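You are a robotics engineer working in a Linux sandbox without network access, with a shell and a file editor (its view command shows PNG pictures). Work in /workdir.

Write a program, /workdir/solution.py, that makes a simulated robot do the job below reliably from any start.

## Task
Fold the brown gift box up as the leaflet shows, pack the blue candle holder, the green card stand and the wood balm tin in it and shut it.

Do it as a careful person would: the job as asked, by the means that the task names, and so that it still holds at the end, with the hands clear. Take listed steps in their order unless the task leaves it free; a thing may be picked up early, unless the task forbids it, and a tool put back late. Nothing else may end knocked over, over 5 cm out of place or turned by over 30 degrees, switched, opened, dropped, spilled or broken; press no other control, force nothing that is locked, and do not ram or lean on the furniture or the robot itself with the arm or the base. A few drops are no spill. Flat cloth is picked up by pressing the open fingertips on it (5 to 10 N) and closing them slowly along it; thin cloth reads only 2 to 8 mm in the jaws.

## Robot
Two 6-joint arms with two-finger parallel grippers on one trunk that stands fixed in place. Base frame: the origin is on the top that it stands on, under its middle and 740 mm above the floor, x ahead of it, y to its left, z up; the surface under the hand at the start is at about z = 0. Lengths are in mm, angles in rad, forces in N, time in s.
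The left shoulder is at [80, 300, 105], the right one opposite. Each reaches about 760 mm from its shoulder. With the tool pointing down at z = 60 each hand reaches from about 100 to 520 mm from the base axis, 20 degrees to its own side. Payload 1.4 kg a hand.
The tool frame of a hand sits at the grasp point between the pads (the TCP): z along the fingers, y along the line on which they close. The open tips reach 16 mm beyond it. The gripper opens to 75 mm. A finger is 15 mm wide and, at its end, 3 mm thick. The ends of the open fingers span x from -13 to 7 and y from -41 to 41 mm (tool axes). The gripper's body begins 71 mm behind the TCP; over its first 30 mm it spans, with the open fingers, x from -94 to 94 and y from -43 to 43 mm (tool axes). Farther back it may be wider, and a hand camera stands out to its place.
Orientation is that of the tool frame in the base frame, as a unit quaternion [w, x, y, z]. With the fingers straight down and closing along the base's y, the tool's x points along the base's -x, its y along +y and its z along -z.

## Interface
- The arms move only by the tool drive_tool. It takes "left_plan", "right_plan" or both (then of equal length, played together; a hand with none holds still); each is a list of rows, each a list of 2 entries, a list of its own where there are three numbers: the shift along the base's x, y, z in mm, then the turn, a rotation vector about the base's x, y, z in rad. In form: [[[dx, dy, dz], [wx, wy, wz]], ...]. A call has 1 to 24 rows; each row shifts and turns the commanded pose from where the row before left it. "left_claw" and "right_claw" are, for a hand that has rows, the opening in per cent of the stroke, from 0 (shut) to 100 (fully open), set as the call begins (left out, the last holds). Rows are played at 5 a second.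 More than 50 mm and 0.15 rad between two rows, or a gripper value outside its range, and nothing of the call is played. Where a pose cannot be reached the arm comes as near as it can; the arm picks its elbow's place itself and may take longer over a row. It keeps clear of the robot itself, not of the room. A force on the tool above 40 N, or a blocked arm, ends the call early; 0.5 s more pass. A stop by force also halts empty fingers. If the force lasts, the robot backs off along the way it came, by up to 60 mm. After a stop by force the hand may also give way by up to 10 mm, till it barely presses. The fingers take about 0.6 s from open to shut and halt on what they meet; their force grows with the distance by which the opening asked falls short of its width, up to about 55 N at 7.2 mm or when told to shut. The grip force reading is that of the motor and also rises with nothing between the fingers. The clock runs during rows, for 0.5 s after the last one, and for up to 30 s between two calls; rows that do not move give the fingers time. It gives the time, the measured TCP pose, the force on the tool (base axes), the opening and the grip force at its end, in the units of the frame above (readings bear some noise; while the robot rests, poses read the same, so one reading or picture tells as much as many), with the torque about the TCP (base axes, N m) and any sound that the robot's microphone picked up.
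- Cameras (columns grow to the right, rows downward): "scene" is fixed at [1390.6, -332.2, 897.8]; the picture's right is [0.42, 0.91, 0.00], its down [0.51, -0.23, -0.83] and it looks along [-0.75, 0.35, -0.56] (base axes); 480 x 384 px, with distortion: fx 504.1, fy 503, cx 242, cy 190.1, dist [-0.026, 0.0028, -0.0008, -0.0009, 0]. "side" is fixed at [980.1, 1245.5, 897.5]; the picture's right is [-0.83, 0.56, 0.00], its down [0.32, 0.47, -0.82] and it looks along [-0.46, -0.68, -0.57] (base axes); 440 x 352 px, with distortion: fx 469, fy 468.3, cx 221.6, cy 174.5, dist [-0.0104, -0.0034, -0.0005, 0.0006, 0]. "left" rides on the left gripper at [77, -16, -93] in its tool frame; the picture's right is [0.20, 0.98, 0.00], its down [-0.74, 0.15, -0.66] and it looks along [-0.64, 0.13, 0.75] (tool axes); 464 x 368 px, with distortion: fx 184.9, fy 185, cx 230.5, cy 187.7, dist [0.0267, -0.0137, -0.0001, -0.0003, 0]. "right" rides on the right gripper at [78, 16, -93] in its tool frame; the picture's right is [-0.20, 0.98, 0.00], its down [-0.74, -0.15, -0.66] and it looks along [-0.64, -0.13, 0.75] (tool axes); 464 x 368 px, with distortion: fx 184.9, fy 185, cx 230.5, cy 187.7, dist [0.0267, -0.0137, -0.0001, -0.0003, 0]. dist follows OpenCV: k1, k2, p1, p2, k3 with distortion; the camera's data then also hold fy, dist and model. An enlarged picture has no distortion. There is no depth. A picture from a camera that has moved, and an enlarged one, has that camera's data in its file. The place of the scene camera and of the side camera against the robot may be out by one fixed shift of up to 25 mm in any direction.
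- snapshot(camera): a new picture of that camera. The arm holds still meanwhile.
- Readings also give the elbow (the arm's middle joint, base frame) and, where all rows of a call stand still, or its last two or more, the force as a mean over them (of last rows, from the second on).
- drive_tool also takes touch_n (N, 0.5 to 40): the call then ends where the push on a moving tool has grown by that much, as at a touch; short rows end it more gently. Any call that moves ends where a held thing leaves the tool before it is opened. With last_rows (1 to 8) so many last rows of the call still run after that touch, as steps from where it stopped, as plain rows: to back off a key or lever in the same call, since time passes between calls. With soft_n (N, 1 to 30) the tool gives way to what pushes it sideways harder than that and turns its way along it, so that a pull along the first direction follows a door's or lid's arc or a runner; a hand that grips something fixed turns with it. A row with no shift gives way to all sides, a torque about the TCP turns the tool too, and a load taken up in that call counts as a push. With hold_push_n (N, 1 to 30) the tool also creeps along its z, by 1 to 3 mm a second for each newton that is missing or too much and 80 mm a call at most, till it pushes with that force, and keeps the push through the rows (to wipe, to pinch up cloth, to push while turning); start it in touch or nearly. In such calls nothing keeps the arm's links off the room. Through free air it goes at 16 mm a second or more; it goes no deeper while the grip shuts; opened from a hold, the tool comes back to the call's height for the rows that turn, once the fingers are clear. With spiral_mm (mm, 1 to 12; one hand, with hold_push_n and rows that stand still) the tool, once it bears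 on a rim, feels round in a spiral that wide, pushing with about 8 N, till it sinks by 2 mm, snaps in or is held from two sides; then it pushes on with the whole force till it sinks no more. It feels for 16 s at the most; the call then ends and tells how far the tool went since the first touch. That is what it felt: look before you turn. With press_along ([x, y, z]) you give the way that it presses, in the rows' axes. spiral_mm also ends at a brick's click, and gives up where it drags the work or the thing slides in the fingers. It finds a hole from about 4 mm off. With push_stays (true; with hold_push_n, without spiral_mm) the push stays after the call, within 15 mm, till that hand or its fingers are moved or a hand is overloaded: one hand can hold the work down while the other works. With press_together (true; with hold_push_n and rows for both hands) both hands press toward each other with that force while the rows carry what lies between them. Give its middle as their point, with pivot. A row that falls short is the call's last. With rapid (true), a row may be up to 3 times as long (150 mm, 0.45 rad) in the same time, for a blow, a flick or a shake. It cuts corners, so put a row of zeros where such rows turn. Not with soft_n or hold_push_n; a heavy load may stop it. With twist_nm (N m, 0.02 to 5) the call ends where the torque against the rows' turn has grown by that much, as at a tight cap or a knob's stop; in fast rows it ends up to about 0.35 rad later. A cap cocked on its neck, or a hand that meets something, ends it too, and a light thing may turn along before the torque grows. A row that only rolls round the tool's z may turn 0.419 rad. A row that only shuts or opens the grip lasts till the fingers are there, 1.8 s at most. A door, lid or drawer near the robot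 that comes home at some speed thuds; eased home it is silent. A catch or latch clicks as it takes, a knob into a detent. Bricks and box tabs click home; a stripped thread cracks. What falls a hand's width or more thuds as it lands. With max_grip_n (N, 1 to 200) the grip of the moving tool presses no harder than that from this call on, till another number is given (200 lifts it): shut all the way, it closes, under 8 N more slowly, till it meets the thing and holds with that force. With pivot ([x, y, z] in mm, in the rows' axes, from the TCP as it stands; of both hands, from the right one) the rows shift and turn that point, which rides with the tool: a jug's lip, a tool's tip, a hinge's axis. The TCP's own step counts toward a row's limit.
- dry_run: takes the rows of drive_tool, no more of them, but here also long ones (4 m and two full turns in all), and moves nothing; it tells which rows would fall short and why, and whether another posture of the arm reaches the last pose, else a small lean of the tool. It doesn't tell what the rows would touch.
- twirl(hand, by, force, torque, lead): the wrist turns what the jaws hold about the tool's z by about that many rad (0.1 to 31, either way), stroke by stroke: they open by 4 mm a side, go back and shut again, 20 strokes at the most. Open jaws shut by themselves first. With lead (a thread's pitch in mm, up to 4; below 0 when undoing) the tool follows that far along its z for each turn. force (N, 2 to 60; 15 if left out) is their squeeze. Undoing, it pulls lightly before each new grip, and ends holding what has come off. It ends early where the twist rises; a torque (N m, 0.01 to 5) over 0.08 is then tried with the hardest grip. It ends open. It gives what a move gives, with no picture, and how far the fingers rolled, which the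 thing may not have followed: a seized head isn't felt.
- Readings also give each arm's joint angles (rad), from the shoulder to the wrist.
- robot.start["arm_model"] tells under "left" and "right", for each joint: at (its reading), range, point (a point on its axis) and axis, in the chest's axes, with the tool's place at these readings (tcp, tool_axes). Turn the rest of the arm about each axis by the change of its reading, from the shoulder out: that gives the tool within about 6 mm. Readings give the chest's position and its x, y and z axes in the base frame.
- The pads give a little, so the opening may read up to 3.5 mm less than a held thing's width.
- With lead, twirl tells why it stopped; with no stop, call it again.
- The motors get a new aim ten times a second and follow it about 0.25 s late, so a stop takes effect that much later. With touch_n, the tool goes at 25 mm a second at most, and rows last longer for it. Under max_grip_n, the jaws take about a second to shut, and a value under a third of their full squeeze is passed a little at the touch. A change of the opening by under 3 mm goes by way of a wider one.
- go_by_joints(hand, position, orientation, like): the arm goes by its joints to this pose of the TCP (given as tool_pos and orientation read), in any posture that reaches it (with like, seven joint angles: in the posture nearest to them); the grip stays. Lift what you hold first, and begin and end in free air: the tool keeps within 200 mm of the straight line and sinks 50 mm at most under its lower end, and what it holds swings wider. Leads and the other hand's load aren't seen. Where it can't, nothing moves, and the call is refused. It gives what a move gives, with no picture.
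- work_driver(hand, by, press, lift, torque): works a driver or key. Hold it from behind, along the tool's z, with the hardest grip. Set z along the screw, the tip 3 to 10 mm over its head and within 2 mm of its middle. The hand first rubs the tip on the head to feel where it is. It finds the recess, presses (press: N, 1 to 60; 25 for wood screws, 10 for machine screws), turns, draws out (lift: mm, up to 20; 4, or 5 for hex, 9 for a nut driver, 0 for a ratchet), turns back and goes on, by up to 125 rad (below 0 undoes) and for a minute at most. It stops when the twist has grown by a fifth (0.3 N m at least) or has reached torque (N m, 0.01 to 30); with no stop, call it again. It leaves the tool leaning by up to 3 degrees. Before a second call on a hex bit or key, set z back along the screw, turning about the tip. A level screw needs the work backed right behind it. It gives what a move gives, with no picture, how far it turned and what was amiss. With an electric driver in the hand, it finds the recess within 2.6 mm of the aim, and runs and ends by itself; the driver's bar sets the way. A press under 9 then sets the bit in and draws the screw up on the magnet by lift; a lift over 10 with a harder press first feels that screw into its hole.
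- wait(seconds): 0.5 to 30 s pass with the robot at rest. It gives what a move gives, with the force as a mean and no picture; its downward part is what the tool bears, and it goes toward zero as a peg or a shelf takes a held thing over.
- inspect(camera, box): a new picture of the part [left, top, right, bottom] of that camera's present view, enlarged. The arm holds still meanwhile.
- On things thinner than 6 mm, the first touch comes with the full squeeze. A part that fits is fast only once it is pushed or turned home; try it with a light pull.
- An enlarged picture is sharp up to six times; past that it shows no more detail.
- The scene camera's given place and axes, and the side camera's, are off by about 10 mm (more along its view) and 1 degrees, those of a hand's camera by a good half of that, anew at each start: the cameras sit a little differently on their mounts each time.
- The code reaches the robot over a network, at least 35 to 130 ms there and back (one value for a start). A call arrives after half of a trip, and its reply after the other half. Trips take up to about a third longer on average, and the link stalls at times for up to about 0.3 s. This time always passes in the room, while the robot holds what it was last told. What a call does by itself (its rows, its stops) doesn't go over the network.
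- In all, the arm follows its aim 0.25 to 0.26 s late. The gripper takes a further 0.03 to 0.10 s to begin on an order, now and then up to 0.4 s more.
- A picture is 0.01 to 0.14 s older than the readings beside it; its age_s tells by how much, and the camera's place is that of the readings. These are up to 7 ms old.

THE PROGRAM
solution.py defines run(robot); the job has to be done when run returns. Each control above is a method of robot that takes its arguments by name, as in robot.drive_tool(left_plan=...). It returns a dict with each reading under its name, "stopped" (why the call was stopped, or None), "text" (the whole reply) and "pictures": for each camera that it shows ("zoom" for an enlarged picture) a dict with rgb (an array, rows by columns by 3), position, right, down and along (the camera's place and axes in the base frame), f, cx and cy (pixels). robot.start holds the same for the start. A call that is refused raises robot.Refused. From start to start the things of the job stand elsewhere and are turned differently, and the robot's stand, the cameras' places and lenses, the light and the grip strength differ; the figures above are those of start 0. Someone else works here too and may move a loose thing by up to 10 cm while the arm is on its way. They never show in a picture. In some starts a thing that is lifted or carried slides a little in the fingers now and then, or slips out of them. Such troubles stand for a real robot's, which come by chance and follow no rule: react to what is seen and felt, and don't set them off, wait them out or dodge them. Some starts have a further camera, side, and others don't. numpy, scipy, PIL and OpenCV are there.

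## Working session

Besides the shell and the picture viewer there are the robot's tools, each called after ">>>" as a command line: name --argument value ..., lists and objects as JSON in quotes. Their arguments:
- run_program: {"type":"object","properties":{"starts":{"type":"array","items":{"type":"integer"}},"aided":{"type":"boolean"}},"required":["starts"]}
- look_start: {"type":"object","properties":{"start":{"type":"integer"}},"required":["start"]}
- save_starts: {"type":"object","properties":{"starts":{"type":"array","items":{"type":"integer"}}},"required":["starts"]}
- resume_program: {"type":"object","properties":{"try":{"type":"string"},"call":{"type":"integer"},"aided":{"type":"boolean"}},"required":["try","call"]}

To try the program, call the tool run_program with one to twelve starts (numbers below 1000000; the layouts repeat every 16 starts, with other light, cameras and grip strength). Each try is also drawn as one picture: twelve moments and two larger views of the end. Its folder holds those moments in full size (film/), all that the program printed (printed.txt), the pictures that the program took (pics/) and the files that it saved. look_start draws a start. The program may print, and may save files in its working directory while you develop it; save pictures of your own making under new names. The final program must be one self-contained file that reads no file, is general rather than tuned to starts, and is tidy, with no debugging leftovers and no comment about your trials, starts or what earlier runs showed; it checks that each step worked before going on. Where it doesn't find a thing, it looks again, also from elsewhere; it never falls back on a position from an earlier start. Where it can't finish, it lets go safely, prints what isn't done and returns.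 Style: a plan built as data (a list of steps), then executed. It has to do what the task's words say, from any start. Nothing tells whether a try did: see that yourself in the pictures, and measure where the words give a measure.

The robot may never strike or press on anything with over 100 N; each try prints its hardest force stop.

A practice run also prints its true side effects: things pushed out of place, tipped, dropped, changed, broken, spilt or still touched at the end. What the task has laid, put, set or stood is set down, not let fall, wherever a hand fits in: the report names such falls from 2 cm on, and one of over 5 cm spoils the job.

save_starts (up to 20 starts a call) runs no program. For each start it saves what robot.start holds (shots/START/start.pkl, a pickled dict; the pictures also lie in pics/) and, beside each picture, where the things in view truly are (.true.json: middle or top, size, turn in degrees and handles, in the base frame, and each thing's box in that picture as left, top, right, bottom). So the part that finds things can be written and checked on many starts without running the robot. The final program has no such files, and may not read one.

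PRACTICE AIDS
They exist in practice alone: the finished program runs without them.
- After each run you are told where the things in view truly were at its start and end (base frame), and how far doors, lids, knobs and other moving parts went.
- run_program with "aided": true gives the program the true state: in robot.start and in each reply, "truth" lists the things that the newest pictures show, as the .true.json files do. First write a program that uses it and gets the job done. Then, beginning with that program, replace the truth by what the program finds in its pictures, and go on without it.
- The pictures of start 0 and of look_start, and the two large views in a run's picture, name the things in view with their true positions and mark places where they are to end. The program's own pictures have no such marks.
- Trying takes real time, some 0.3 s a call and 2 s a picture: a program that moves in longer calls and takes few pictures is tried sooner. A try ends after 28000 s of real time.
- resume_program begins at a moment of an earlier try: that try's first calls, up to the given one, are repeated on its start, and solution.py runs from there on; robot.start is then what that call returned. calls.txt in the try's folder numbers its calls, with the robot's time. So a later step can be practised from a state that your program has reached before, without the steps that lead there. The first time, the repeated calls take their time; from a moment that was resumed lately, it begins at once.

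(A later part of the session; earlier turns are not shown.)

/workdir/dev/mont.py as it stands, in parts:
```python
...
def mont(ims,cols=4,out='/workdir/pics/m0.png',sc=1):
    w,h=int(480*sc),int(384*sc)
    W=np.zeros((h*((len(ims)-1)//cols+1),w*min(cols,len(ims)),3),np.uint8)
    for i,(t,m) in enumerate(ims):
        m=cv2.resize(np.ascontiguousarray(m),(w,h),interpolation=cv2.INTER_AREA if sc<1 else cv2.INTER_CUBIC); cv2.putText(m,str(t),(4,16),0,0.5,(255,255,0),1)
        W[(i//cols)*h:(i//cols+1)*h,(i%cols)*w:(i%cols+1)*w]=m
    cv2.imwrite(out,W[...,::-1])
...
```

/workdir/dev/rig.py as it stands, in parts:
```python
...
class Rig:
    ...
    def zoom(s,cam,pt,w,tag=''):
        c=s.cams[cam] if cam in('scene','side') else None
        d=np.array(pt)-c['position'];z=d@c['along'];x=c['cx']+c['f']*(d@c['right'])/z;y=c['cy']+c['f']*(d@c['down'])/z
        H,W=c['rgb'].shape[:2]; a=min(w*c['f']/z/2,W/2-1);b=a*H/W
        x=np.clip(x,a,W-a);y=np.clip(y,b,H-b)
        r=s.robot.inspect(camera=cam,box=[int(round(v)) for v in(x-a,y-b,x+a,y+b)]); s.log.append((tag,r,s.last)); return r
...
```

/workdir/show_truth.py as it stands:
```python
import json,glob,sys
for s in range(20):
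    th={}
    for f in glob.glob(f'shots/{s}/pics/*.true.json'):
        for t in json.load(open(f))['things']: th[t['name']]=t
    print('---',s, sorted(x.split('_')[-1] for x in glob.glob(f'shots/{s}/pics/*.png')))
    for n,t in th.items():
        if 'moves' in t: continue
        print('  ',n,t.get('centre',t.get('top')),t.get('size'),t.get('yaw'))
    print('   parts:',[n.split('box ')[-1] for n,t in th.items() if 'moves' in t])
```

View /workdir/pics/m0.png

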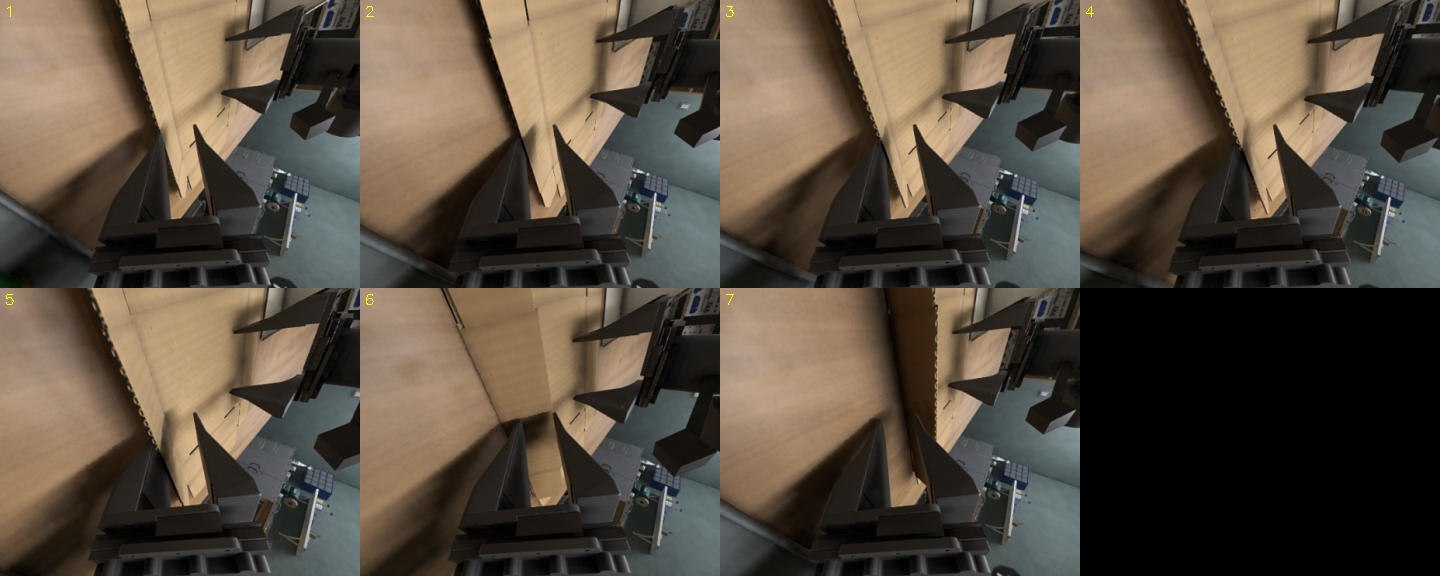

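```bash
cd /workdir; ls; ls dev runs; cat dev/kin.py; cat dev/rig.py
```

```text
an1.py
an2.py
an3.py
dev
fit005.pkl
pics
rect.py
runs
shots
show_truth.py
solution.py
start0
dev:
__pycache__
kin.py
mont.py
rig.py
vis.py

runs:
002_start2
003_start13
004_start13
005_start13
006_start16
007_start1
008_start9
009_start13
010_start13
011_start16
012_start16
013_start9
014_start9
015_start9
import numpy as np
from scipy.spatial.transform import Rotation as Ro
def rot(v): return Ro.from_rotvec(v).as_matrix()
def rotvec(R): return Ro.from_matrix(R).as_rotvec()
def qmat(q): return Ro.from_quat([q[1],q[2],q[3],q[0]]).as_matrix()
def unit(v): v=np.asarray(v,float); return v/np.linalg.norm(v)
def axrot(a,t):
    K=np.array([[0,-a[2],a[1]],[a[2],0,-a[0]],[-a[1],a[0],0]])
    return np.eye(3)+np.sin(t)*K+(1-np.cos(t))*K@K
J=[0,1,3,4,5,6]
class Chain:
    def __init__(s,start,side):
        m=start['arm_model'][side]; c=np.array(start['chest position'])
        s.at=np.array(m['at'])[J]; s.rng=np.array(m['range'])[J]
        s.pt=np.array(m['point'])[J]+c; s.ax=np.array([unit(m['axis'][j]) for j in J])
        s.tcp=np.array(m['tcp'])+c; s.R=Ro.from_matrix(np.array(m['tool_axes']).T).as_matrix()
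    def fk(s,q,full=False):
        R=np.eye(3); t=np.zeros(3); P=[];A=[]
        for i in range(6):
            P.append(R@s.pt[i]+t); A.append(R@s.ax[i])
            r=axrot(s.ax[i],q[i]-s.at[i]); t=t+R@(s.pt[i]-r@s.pt[i]); R=R@r
        if full: return R@s.tcp+t,R@s.R,np.array(P),np.array(A)
        return R@s.tcp+t,R@s.R
    def ik(s,p,R,q=None,n=60):
        q=np.array(s.at if q is None else q,float)
        for k in range(n):
            pp,RR,P,A=s.fk(q,True)
            e=np.r_[p-pp,200*rotvec(R@RR.T)]
            if np.linalg.norm(e)<0.05: break
            Jm=np.vstack([np.cross(A,pp-P).T,200*A.T])
            d=np.linalg.solve(Jm.T@Jm+20*np.eye(6),Jm.T@e); d*=min(1,0.4/np.abs(d).max())
            q=q+d
        return q,np.linalg.norm(e)
    def margin(s,q): return np.minimum(q-s.rng[:,0],s.rng[:,1]-q)
DOWN=np.diag([-1.,1,-1])
def Rz(a): return axrot([0,0,1],np.radians(a))
def Ry(a): return axrot([0,1,0],np.radians(a))
def Rx(a): return axrot([1,0,0],np.radians(a))
from kin import *
import pickle,time
class Rig:
    def __init__(s,robot):
        s.robot=robot; s.last=robot.start; s.log=[('start',robot.start)]; s.f=open('out.txt','w')
        st=robot.start if 'arm_model' in robot.start else pickle.load(open('/workdir/shots/0/start.pkl','rb'))
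        s.ch={h:Chain(st,h) for h in('left','right')}
        s.cmd={h:s.read(h) for h in s.ch}
    def p(s,*a): print(*a,file=s.f,flush=True)
    def read(s,h): return np.array(s.last[h+'_tool_pos']),qmat(s.last[h+'_orientation'])
    def q(s,h): return np.array(s.last[h+'_joint angles'])[J]
    def play(s,paths,claw={},**kw):
        n=max(len(v) for v in paths.values())
        paths={h:list(v)+[v[-1]]*(n-len(v)) for h,v in paths.items()}
        for i in range(0,n,24):
            k=dict(kw)
            for h,v in paths.items():
                rows=[];p0,R0=s.cmd[h]
                for p,R in v[i:i+24]:
                    rows.append([(p-p0).tolist(),rotvec(R@R0.T).tolist()]);p0,R0=p,R
                k[h+'_plan']=rows; s.cmd[h]=(p0,R0)
                if h in claw: k[h+'_claw']=claw[h]
            r=s.last=s.robot.drive_tool(**k)
            bad=[l for l in r['text'].split('\n') if 'out of reach' in l or 'stopped' in l or 'sound' in l or 'heard' in l]
            if bad: s.p('  !!',bad)
            if r['stopped'] or 'out of reach' in r['text']:
                for h in (s.cmd if r['stopped'] else paths): s.cmd[h]=s.read(h)
                break
        return r
    def line(s,a,b,step=25,ang=0.12):
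        w=rotvec(b[1]@a[1].T);pb=np.array(b[0],float);n=int(max(np.linalg.norm(pb-a[0])/step,np.linalg.norm(w)/ang))+1
        return [(a[0]+(pb-a[0])*t,rot(w*t)@a[1]) for t in np.arange(1,n+1)/n]
    def go(s,h,p,R=None,step=25,claw=None,**kw):
        R=s.cmd[h][1] if R is None else R
        return s.play({h:s.line(s.cmd[h],(p,R),step)},{} if claw is None else {h:claw},**kw)
    def by(s,h,d,**kw): return s.go(h,s.cmd[h][0]+np.array(d),**kw)
    def goj(s,h,p,R,claw=None):
        c=s.ch[h];q0,_=c.ik(*s.cmd[h],s.q(h));q1,e=c.ik(np.array(p,float),R)
        if e>1 or c.margin(q1).min()<0.02: s.p('unreachable',h,p,q1.round(2),e); return None
        for n in range(1,200):
            P=[c.fk(q0+(q1-q0)*t) for t in np.arange(n+1)/n]
            if all(np.linalg.norm(a[0]-b[0])<45 and np.linalg.norm(rotvec(a[1]@b[1].T))<0.14 for a,b in zip(P,P[1:])): break
        return s.play({h:P[1:]},{} if claw is None else {h:claw})
    def ff(s,h,p,R,F,at=(0,0,16)):
        c=s.ch[h];q,e=c.ik(np.array(p,float),R,s.q(h));pp,RR,P,A=c.fk(q,True)
        if e>1 or c.margin(q).min()<0.0: s.p('unreachable',h,p,q.round(2),e)
        return c.fk(q+np.cross(A,pp+RR@np.array(at)-P)@np.array(F)/1000/np.array([200,200,200,16,14,12]))
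    def push(s,h,p,R,F,at=(0,0,16),**k): return s.go(h,*s.ff(h,p,R,F,at),**k)
    def snap(s,cam,tag=''):
        r=s.robot.snapshot(camera=cam); s.log.append((tag,r,s.last)); return r
    def zoom(s,cam,pt,w,tag=''):
        c=s.cams[cam] if cam in('scene','side') else None
        d=np.array(pt)-c['position'];z=d@c['along'];x=c['cx']+c['f']*(d@c['right'])/z;y=c['cy']+c['f']*(d@c['down'])/z
        H,W=c['rgb'].shape[:2]; a=min(w*c['f']/z/2,W/2-1);b=a*H/W
        x=np.clip(x,a,W-a);y=np.clip(y,b,H-b)
        r=s.robot.inspect(camera=cam,box=[int(round(v)) for v in(x-a,y-b,x+a,y+b)]); s.log.append((tag,r,s.last)); return r
    @property
    def cams(s):
        if not hasattr(s,'_c'):
            s._c={k:v for k,v in s.robot.start['pictures'].items() if k in('scene','side')}
            for k in('scene','side'):
                if k not in s._c: s._c[k]=s.robot.snapshot(camera=k)['pictures'][k]
        return s._c
    def save(s): pickle.dump(s.log,open('log.pkl','wb'))
def frame(z,y):
    z=unit(z);y=unit(np.array(y)-z*(np.array(y)@z));return np.array([np.cross(y,z),y,z]).T
SH={'right side':'sP','left side':'sM','front wall':'fw','wall top':'wt','inner wall':'iw','back wall':'bw','lid':'lid','lid flap':'lf','right front ear':'feP','left front ear':'feM','right back ear':'beP','left back ear':'beM','right lid wing':'wP','left lid wing':'wM'}
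def angles(r): return {SH[t['name'][15:]]:t['now'] for t in r.get('truth',[]) if 'moves' in t and t['name'][15:] in SH}
def boxpose(r):
    for t in r.get('truth',[]):
        if t['name']=='brown gift box': return np.array(t['centre']),t['yaw']-90,t['tilt']
def st(g,tag,h=None):
    r=g.last; o=f"{tag} t={r['t']}"
    for k in ([h] if h else ['left','right']): o+=' '+k[0].upper()+' %.0f %.0f %.1f'%tuple(r[k+'_tool_pos'])+' F %.0f %.0f %.0f'%tuple(r[k+'_contact_force'])
    b=boxpose(r)
    g.p(o,'|',*( [b[0],b[1],b[2]] if b else []),' '.join(f'{k}={v:.0f}' for k,v in sorted(angles(r).items()) if abs(v)>0.5))
```

```bash
cd /workdir; cat dev/vis.py; cat dev/mont.py; cat solution.py
```

```text
from kin import *
import cv2
HALF=[(184,0),(184,30),(187,32),(187,64),(184,66),(184,81.3),(137.4,84),(130.7,84),(130.7,88.2),None,(137.7,90),(137.7,124),(118,133.7),(78.4,133.7),None,(78.4,135.8),(-78.4,135.8),None,
 (-78.4,133.7),(-114.5,133.7),(-134,123.7),(-134,90),(-78.4,90),None,(-81.5,86.6),(-131,86.6),None,(-137,82.3),(-138.6,90.5),(-144,99),(-153,107),(-165.5,115.5),(-181.4,123),(-260,123),(-275.5,82.3),None,(-282.5,77),(-322.8,65.5),(-322.8,0),None,
 (72.6,29.5),(72.6,66.5),(77.3,66.5),(77.3,29.5),(72.6,29.5),None,(78.4,90),(137.7,90)]
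def outline(step=4):
    P=[];T=[];N=[]
    for a,b in zip(HALF,HALF[1:]):
        if a is None or b is None: continue
        a=np.array(a,float);b=np.array(b,float);L=np.linalg.norm(b-a);n=max(1,int(L/step));t=(b-a)/L
        if L<4: continue
        for k in range(n):
            p=a+(b-a)*(k+.5)/n
            for s in(1,-1): P.append([p[0],s*p[1],3]);T.append([t[0],s*t[1],0]);N.append([t[1],-s*t[0],0])
    return np.array(P),np.array(T),np.array(N)
class Cam:
    def __init__(s,pic):
        s.rgb=pic['rgb']; s.p=np.array(pic['position'],float)
        s.R=Ro.from_matrix(np.array([pic['right'],pic['down'],pic['along']]).T).as_matrix()
        s.f=np.array([pic['f'],pic.get('fy',pic['f'])]); s.c=np.array([pic['cx'],pic['cy']]); s.k=np.array(pic.get('dist',np.zeros(5)))
        l=np.log(cv2.GaussianBlur(s.rgb.astype('f4'),(0,0),0.6)+8); s.card=l[...,1]+2.5*(l[...,1]-0.6*l[...,0]-0.4*l[...,2])
    def px(s,X):
        z=np.maximum(X[...,2],1); x=X[...,0]/z;y=X[...,1]/z; r=np.minimum(x*x+y*y,3);k=s.k;d=1+k[0]*r+k[1]*r*r+k[4]*r**3
        return np.stack([x*d+2*k[2]*x*y+k[3]*(r+2*x*x),y*d+k[2]*(r+2*y*y)+2*k[3]*x*y],-1)*s.f+s.c
    def proj(s,P,p=None,R=None): return s.px((P-(s.p if p is None else p))@(s.R if R is None else R))
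def samp(im,xy): return cv2.remap(im,xy[...,0].astype('f4'),xy[...,1].astype('f4'),cv2.INTER_LINEAR,borderMode=cv2.BORDER_REPLICATE)
def find_edges(cam,P,T,N,p,R,w,mask=None):
    x=cam.proj(P,p,R);t=cam.proj(P+T,p,R)-x;t/=np.linalg.norm(t,axis=1)[:,None]+1e-9
    n=np.stack([t[:,1],-t[:,0]],1);n*=np.sign(((cam.proj(P+N,p,R)-x)*n).sum(1))[:,None]
    H,W=cam.card.shape
    ok=((P-p)@R[:,2]>20)&(x[:,0]>3)&(x[:,0]<W-4)&(x[:,1]>3)&(x[:,1]<H-4)
    o=np.arange(-w-1,w+1.01,.5);xy=x[:,None]+o[None,:,None]*n[:,None]
    pr=sum(samp(cam.card,xy+k*t[:,None]) for k in(-1.5,0,1.5))/3
    gr=pr[:,:-4]-pr[:,4:];o=o[2:-2]
    if mask is not None: gr=gr*samp(mask,xy)[:,2:-2]; ok&=samp(mask,x[None])[0]>.5
    i=np.argmax(np.minimum(gr,.3)+.05*gr-0.02*np.abs(o)/w,1);r=np.arange(len(x));ok&=(i>0)&(i<len(o)-1);i=np.clip(i,1,len(o)-2)
    a,b,c=gr[r,i-1],gr[r,i],gr[r,i+1];d=o[i]+.5*np.clip(.5*(a-c)/np.minimum(a-2*b+c,-1e-6),-1,1);ok&=b>.05
    return ok,x+d[:,None]*n,n
def warm_mask(cam):
    f=cv2.GaussianBlur(cam.rgb.astype('f4'),(0,0),1.5)
    dark=((f[...,0]-f[...,2]<0.2*f[...,0]+6)&(f.max(2)<120)).astype('u1')
    dark=cv2.morphologyEx(dark,cv2.MORPH_OPEN,np.ones((5,5),'u1'))
    return 1-cv2.dilate(dark,np.ones((11,11),'u1')).astype('f4')
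def fit_cam(cam,P,T,N,p,R,ws=(16,12,8,5,3,2,2),sp=15,sr=.08):
    p0,R0=p.copy(),R.copy();mask=warm_mask(cam)
    for w in ws:
        ok,y,n=find_edges(cam,P,T,N,p,R,w,mask);Q,y,n=P[ok],y[ok],n[ok]
        for it in range(4):
            f=lambda d:((cam.proj(Q,p+d[:3],rot(d[3:])@R)-y)*n).sum(1)
            r=f(np.zeros(6));Jm=np.array([(f(e*1e-4)-r)/1e-4 for e in np.eye(6)]).T
            wt=1/(1+(r/(w/5))**2)**2/.25;Pm=np.diag([sp**-2]*3+[sr**-2]*3)*(1+w*w/4)
            Hs=Jm.T@(Jm*wt[:,None])+Pm
            d=-np.linalg.solve(Hs,Jm.T@(wt*r)+Pm@np.r_[p-p0,rotvec(R@R0.T)]);p=p+d[:3];R=rot(d[3:])@R
    return p,R,r,np.linalg.inv(Hs),ok
import sys,pickle,glob,cv2,numpy as np
def last(): return sorted(glob.glob('/workdir/runs/*'))[-1]
def mont(ims,cols=4,out='/workdir/pics/m0.png',sc=1):
    w,h=int(480*sc),int(384*sc)
    W=np.zeros((h*((len(ims)-1)//cols+1),w*min(cols,len(ims)),3),np.uint8)
    for i,(t,m) in enumerate(ims):
        m=cv2.resize(np.ascontiguousarray(m),(w,h),interpolation=cv2.INTER_AREA if sc<1 else cv2.INTER_CUBIC); cv2.putText(m,str(t),(4,16),0,0.5,(255,255,0),1)
        W[(i//cols)*h:(i//cols+1)*h,(i%cols)*w:(i%cols+1)*w]=m
    cv2.imwrite(out,W[...,::-1])
if __name__=='__main__':
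    d=last() if len(sys.argv)<2 or sys.argv[1]=='-' else glob.glob('/workdir/runs/'+sys.argv[1]+'_*')[0]
    log=pickle.load(open(d+'/log.pkl','rb'))[1:]
    ims=[(f'{i} {e[0]}',list(e[1]['pictures'].values())[0]['rgb']) for i,e in enumerate(log)]
    if len(sys.argv)>2: ims=eval('ims['+sys.argv[2]+']') if ':' in sys.argv[2] else [ims[i] for i in eval('['+sys.argv[2]+']')]
    mont(ims,int(sys.argv[3]) if len(sys.argv)>3 else 4,sc=float(sys.argv[4]) if len(sys.argv)>4 else 1)
import sys; sys.path.insert(0,'/workdir/dev')
from rig import *
def run(robot):
    g=Rig(robot); c,a,_=boxpose(robot.start); c[2]=0; B=Rz(a)
    W=lambda *p:c+B@np.array(p,float)
    g.go('left',W(0,55,40),B@Rz(90)@DOWN,claw=100)
    g.go('left',W(0,55,5),step=5,touch_n=6); L=g.read('left')
    t=np.radians(54);f=6
    z=B@np.array([0,np.sin(t),-np.cos(t)]); R=frame(z,B@[0,1,0])
    tip=np.array([-2,-15,16.])
    g.goj('right',W(0,-148,22)-R@tip,R,claw=40)
    g.go('right',W(0,-148,-15)-R@tip,step=5,touch_n=4)
    p=g.read('right')[0]
    g.push('left',*L,B@[0,-3,-25])
    for i in (2,4,5):
        g.push('right',p+B@[0,3*i,0],R,B@[0,f*i/5+1,-4],tip,step=5); st(g,'in','right')
    p=g.read('right')[0];g.snap('right')
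    h=p+B@[0,50,0]
    def arc(th,r,F):
        th=np.radians(th)
        g.push('right',h+B@[0,-r*np.cos(th),r*np.sin(th)],R,B@F,tip,step=50); g.last=robot.wait(seconds=.5); g.p('%.0f'%np.degrees(th),(B.T@(g.read('right')[0]-g.cmd['right'][0])).round(0),np.round(g.last['right_mean force']),angles(g.last).get('sM'),boxpose(g.last))
    arc(15,50,[0,6,2]);arc(30,50,[0,6,1]);arc(42,50,[0,6,0]);g.snap('right')
    arc(25,65,[0,0,0]);arc(1,62,[0,0,0]);arc(3,36,[0,0,0]);g.snap('right');arc(25,36,[0,0,0])
    for th in (60,90,120,150):
        for k in (th-30,th-15,th): arc(k,36,[0,0,0])
        g.snap('right')
        for k in (th-20,th-40,th-60,th-80): arc(max(k,8),36,[0,0,0])
        g.last=robot.wait(seconds=5); st(g,'wait','right')
    arc(40,45,[0,0,0]);arc(10,45,[0,0,0])
    g.last=robot.wait(seconds=30); st(g,'wait','right');g.snap('right')
    g.save()
```

View /workdir/start0/pics/000_scene.png

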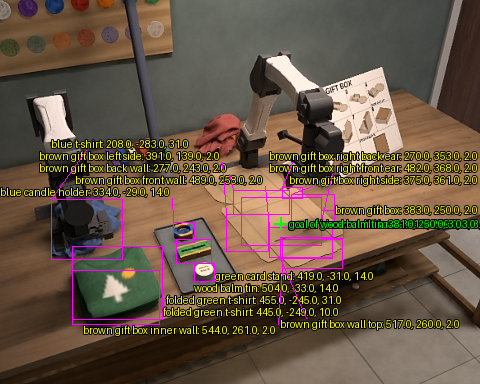

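```bash
cd /workdir; ls pics runs/002_start2 runs/002_start2/pics runs/015_start9; cat runs/015_start9/out.txt; python3 show_truth.py 2>&1 | head -5; cat shots/0/pics/*scene*.true.json | head -150
```

```text
pics:
m0.png
m1.png

runs/002_start2:
calls.txt
film
film.png
pics
printed.txt
solution.py

runs/002_start2/pics:
000_left.json
000_left.png
000_right.json
000_right.png
000_scene.json
000_scene.png
000_side.json
000_side.png
001_zoom.json
001_zoom.png
002_zoom.json
002_zoom.png
003_zoom.json
003_zoom.png
004_zoom.json
004_zoom.png
005_zoom.json
005_zoom.png
006_zoom.json
006_zoom.png
007_zoom.json
007_zoom.png
008_zoom.json
008_zoom.png
009_zoom.json
009_zoom.png
010_zoom.json
010_zoom.png
011_zoom.json
011_zoom.png
012_zoom.json
012_zoom.png

runs/015_start9:
calls.txt
film
film.png
log.pkl
out.txt
pics
printed.txt
solution.py
  !! ["stopped in row 7 (left hand): the force on the tool changed by as much as was asked; the commanded pose now lies on the row's line, as far along as the tool got"]
  !! ["stopped in row 7 (right hand): the force on the tool changed by as much as was asked; the commanded pose now lies on the row's line, as far along as the tool got"]
in t=12.1 R 375 137 22.9 F 0 -7 6 | [350. 282.   2.] 11.0 0 
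in t=13.3 R 373 146 23.5 F 2 -6 6 | [350. 282.   2.] 11.0 0 
in t=14.2 R 372 147 23.5 F -2 -12 8 | [350. 282.   2.] 11.0 0 
15 [  3. -12. -16.] [ 2. -7. -3.] 10.1 (array([350., 282.,   2.]), 11.0, 0)
30 [  2. -14. -19.] [ 2. -7. -4.] 15.2 (array([350., 282.,   2.]), 11.0, 0)
42 [  2. -15. -15.] [ 4. -7. -1.] 28.0 (array([350., 282.,   2.]), 10.0, 0)
25 [ 0. -4. -5.] [ 3.  2. -0.] 8.9 (array([350., 282.,   2.]), 10.0, 0)
1 [-0. -2. -0.] [-0. -0.  1.] 8.9 (array([350., 282.,   2.]), 10.0, 0)
3 [-1. -5. -1.] [-2. -4.  0.] 11.8 (array([350., 282.,   2.]), 10.0, 0)
25 [-0. -6. -7.] [-1. -3. -3.] 19.5 (array([350., 282.,   2.]), 10.0, 0)
30 [-0. -7. -9.] [-0. -3. -3.] 20.5 (array([350., 282.,   2.]), 10.0, 0)
45 [ -0. -10. -10.] [ 1. -5. -2.] 27.4 (array([350., 282.,   2.]), 10.0, 0)
60 [ -0. -11. -10.] [-2. -8. -2.] 37.9 (array([350., 282.,   2.]), 10.0, 0)
40 [ 1. -6. -9.] [ 3.  0. -2.] 28.0 (array([350., 282.,   2.]), 10.0, 0)
20 [ 1. -4. -6.] [ 3.  2. -1.] 19.6 (array([350., 282.,   2.]), 10.0, 0)
8 [ 1. -2. -2.] [ 0. -1.  1.] 16.9 (array([350., 282.,   2.]), 10.0, 0)
8 [ 1. -3. -2.] [-0. -1.  1.] 16.7 (array([350., 282.,   2.]), 10.0, 0)
wait t=45.7 R 371 158 26.4 F -1 -0 1 | [350. 282.   2.] 10.0 0 sM=16
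60 [ -0. -10. -10.] [-3. -8. -1.] 39.0 (array([350., 282.,   2.]), 10.0, 0)
75 [ -0. -14. -15.] [ 0. -8. -2.] 40.9 (array([350., 282.,   2.]), 10.0, 0)
90 [ -0. -18. -17.] [ 1. -9. -1.] 44.3 (array([350., 282.,   2.]), 10.0, 0)
70 [  1.  -8. -17.] [ 4.  3. -4.] 40.2 (array([350., 282.,   2.]), 10.0, 0)
50 [  1.  -4. -12.] [ 4.  3. -3.] 35.2 (array([350., 282.,   2.]), 10.0, 0)
30 [ 1. -2. -7.] [ 2.  2. -1.] 27.7 (array([350., 282.,   2.]), 10.0, 0)
10 [ 1. -1. -2.] [-0. -0.  1.] 21.8 (array([350., 282.,   2.]), 10.0, 0)
wait t=64.1 R 371 160 27.7 F 0 -1 1 | [350. 282.   2.] 10.0 0 sM=22
90 [  0. -15. -16.] [ -1. -12.  -1.] 49.8 (array([350., 282.,   2.]), 10.0, 0)
105 [ -0. -19. -18.] [ -1. -14.  -1.] 52.3 (array([350., 283.,   2.]), 10.0, 0)
120 [ -1. -22. -21.] [  0. -12.  -2.] 43.6 (array([349., 285.,   2.]), 9.0, 0)
100 [  0. -12. -25.] [ 4.  2. -6.] 42.5 (array([349., 285.,   2.]), 9.0, 0)
80 [ -0.  -9. -20.] [ 4.  3. -5.] 41.0 (array([349., 285.,   2.]), 9.0, 0)
60 [ -0.  -5. -13.] [ 4.  3. -3.] 39.3 (array([349., 285.,   2.]), 9.0, 0)
40 [-1. -3. -7.] [ 1.  1. -2.] 32.9 (array([349., 284.,   2.]), 9.0, 0)
wait t=82.4 R 368 165 39.4 F 0 2 -2 | [350. 284.   2.] 9.0 0 sM=33
120 [ -1. -18. -11.] [ -1. -12.   1.] 85.8 (array([350., 285.,   2.]), 9.0, 0)
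135 [ -1. -16.  -7.] [  1. -11.   5.] 114.3 (array([350., 285.,   2.]), 9.0, 0)
150 [ -1. -16.  -3.] [ -0. -15.   7.] 136.1 (array([350., 285.,   2.]), 9.0, 0)
130 [ -0. -11. -10.] [ 3. -4.  0.] 130.8 (array([350., 285.,   2.]), 9.0, 0)
110 [ -0.  -6. -10.] [ 2.  0. -1.] 108.4 (array([350., 285.,   2.]), 9.0, 0)
90 [-1. -3. -8.] [ 3.  2. -1.] 86.4 (array([350., 285.,   2.]), 9.0, 0)
70 [ 0. -2. -5.] [ 1.  1. -0.] 73.6 (array([350., 285.,   2.]), 9.0, 0)
wait t=100.8 R 366 181 52.7 F 1 2 0 | [350. 285.   2.] 9.0 0 beM=-1 feM=-1 sM=74
40 [-1. -2. -4.] [ 3.  2. -0.] 73.6 (array([350., 285.,   2.]), 9.0, 0)
10 [-1. -1. -0.] [0. 0. 1.] 73.6 (array([350., 285.,   2.]), 9.0, 0)
wait t=135.1 R 370 151 30.0 F -0 -0 -1 | [350. 285.   2.] 9.0 0 beM=-1 feM=-1 sM=74
--- 0 ['left.png', 'right.png', 'scene.png', 'side.png']
   brown gift box [383.0, 250.0, 2.0] [173.0, 163.0, 3.0] 94.0
   blue candle holder [334.0, -29.0, 14.0] [62.0, 54.0, 20.0] 89.0
   brown gift box inside [381.0, 250.0, 3.0] [146.0, 126.0] 94.0
   green card stand [419.0, -31.0, 14.0] [85.0, 42.0, 19.0] 89.0
{"time_s": 0.0, "things": [{"name": "brown gift box", "centre": [383.0, 250.0, 2.0], "size": [173.0, 163.0, 3.0], "yaw": 94.0, "tilt": 0, "foot_top_z": [0.0, 3.0], "box": [241, 197, 321, 245]}, {"name": "blue candle holder", "centre": [334.0, -29.0, 14.0], "size": [62.0, 54.0, 20.0], "yaw": 89.0, "tilt": 0, "foot_top_z": [4.0, 24.0], "box": [173, 222, 194, 242]}, {"name": "brown gift box inside", "top": [381.0, 250.0, 3.0], "size": [146.0, 126.0], "yaw": 94.0}, {"name": "green card stand", "centre": [419.0, -31.0, 14.0], "size": [85.0, 42.0, 19.0], "yaw": 89.0, "tilt": 0, "foot_top_z": [4.0, 23.0], "box": [176, 239, 211, 263]}, {"name": "wood balm tin", "centre": [504.0, -33.0, 14.0], "size": [49.0, 49.0, 19.0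], "yaw": 89.0, "tilt": 0, "foot_top_z": [4.0, 23.0], "box": [194, 263, 214, 281]}, {"name": "folded green t-shirt", "centre": [455.0, -245.0, 31.0], "size": [189.0, 229.0, 21.0], "yaw": 91.0, "tilt": 0, "foot_top_z": [21.0, 42.0], "box": [72, 246, 162, 319]}, {"name": "folded green t-shirt", "centre": [445.0, -249.0, 10.0], "size": [189.0, 229.0, 21.0], "yaw": 89.0, "tilt": 0, "foot_top_z": [-2.0, 22.0], "box": [72, 270, 159, 324]}, {"name": "brown gift box right side", "centre": [375.0, 361.0, 2.0], "moves": "turns", "axis": [1.0, 0.07, 0.0], "pivot": [377.0, 336.0, 2.0], "now": 0.0, "shut_open": [90.0, 0.0], "box": [291, 194, 334, 226]}, {"name": "brown gift box front wall", "centre": [489.0, 258.0, 2.0], "moves": "turns", "axis": [0.07, -1.0, 0.0], "pivot": [464.0, 256.0, 2.0], "now": -0.0, "shut_open": [90.0, 0.0], "box": [269, 227, 332, 257]}, {"name": "brown gift box right front ear", "centre": [482.0, 368.0, 2.0], "handles": [[505.0, 366.0, 2.0]], "moves": "turns", "axis": [0.07, -1.0, 0.0], "pivot": [453.0, 367.0, 2.0], "now": -0.0, "shut_open": [90.0, 0.0], "box": [321, 221, 343, 238]}, {"name": "brown gift box wall top", "centre": [517.0, 260.0, 2.0], "moves": "turns", "axis": [0.07, -1.0, 0.0], "pivot": [513.0, 259.0, 2.0], "now": -0.0, "shut_open": [90.0, 0.0], "box": [280, 237, 332, 258]}, {"name": "brown gift box back wall", "centre": [277.0, 243.0, 2.0], "moves": "turns", "axis": [-0.07, 1.0, 0.0], "pivot": [302.0, 244.0, 2.0], "now": -0.0, "shut_open": [90.0, 0.0], "box": [233, 190, 289, 214]}, {"name": "brown gift box right back ear", "centre": [270.0, 353.0, 2.0], "handles": [[249.0, 348.0, 2.0]], "moves": "turns", "axis": [-0.07, 1.0, 0.0], "pivot": [297.0, 356.0, 2.0], "now": 0.0, "shut_open": [90.0, 0.0], "box": [282, 187, 302, 198]}, {"name": "brown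 gift box inner wall", "centre": [544.0, 261.0, 2.0], "handles": [[560.0, 263.0, 2.0]], "moves": "turns", "axis": [0.07, -1.0, 0.0], "pivot": [520.0, 260.0, 2.0], "now": 0.0, "shut_open": [90.0, 0.0], "box": [282, 239, 342, 268]}, {"name": "brown gift box left side", "centre": [391.0, 139.0, 2.0], "moves": "turns", "axis": [-1.0, -0.07, 0.0], "pivot": [389.0, 164.0, 2.0], "now": 0.0, "shut_open": [90.0, 0.0], "box": [226, 214, 268, 251]}, {"name": "blue t-shirt", "centre": [208.0, -283.0, 31.0], "corners": [[308.0, -333.0, 4.0], [157.0, -164.0, 10.0], [108.0, -237.0, 2.0], [278.0, -379.0, 7.0]], "top_z": 109.0, "own_corners": [[285.0, -276.0, 1.0], [213.0, -286.0, 1.0], [157.0, -182.0, 1.0], [262.0, -358.0, 1.0]], "lies_open": 0.2, "neck": [123.0, -259.0, 5.0], "box": [51, 199, 122, 259]}]}
```

```bash
cd /workdir; cat runs/002_start2/solution.py; python3 - <<'E'
import cv2,glob,numpy as np,sys
sys.path.insert(0,'dev')
from mont import mont
fs=sorted(glob.glob('runs/002_start2/pics/*zoom.png'))
mont([(f[-12:],cv2.imread(f)[...,::-1]) for f in fs],4,sc=1)
E
```

```text
import numpy as np, json
def run(robot):
    print(json.dumps(robot.start.get('truth')))
    robot.inspect(camera='scene', box=[275,120,475,315])
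    for b in ([295,140,375,204],[360,155,440,219],[390,175,470,239],[285,175,365,239],[345,195,425,259],[285,205,365,269],[340,230,420,294],[380,215,460,279]):
        r=robot.inspect(camera='scene', box=b)
    r=robot.inspect(camera='scene', box=[100,170,290,295])
    print(r['text']); print(json.dumps(r.get('truth')))
    print({k:(v if k!='rgb' else v.shape) for k,v in r['pictures']['zoom'].items()})
    r=robot.inspect(camera='scene', box=[140,100,260,210])
    r=robot.inspect(camera='scene', box=[30,30,150,130])
```

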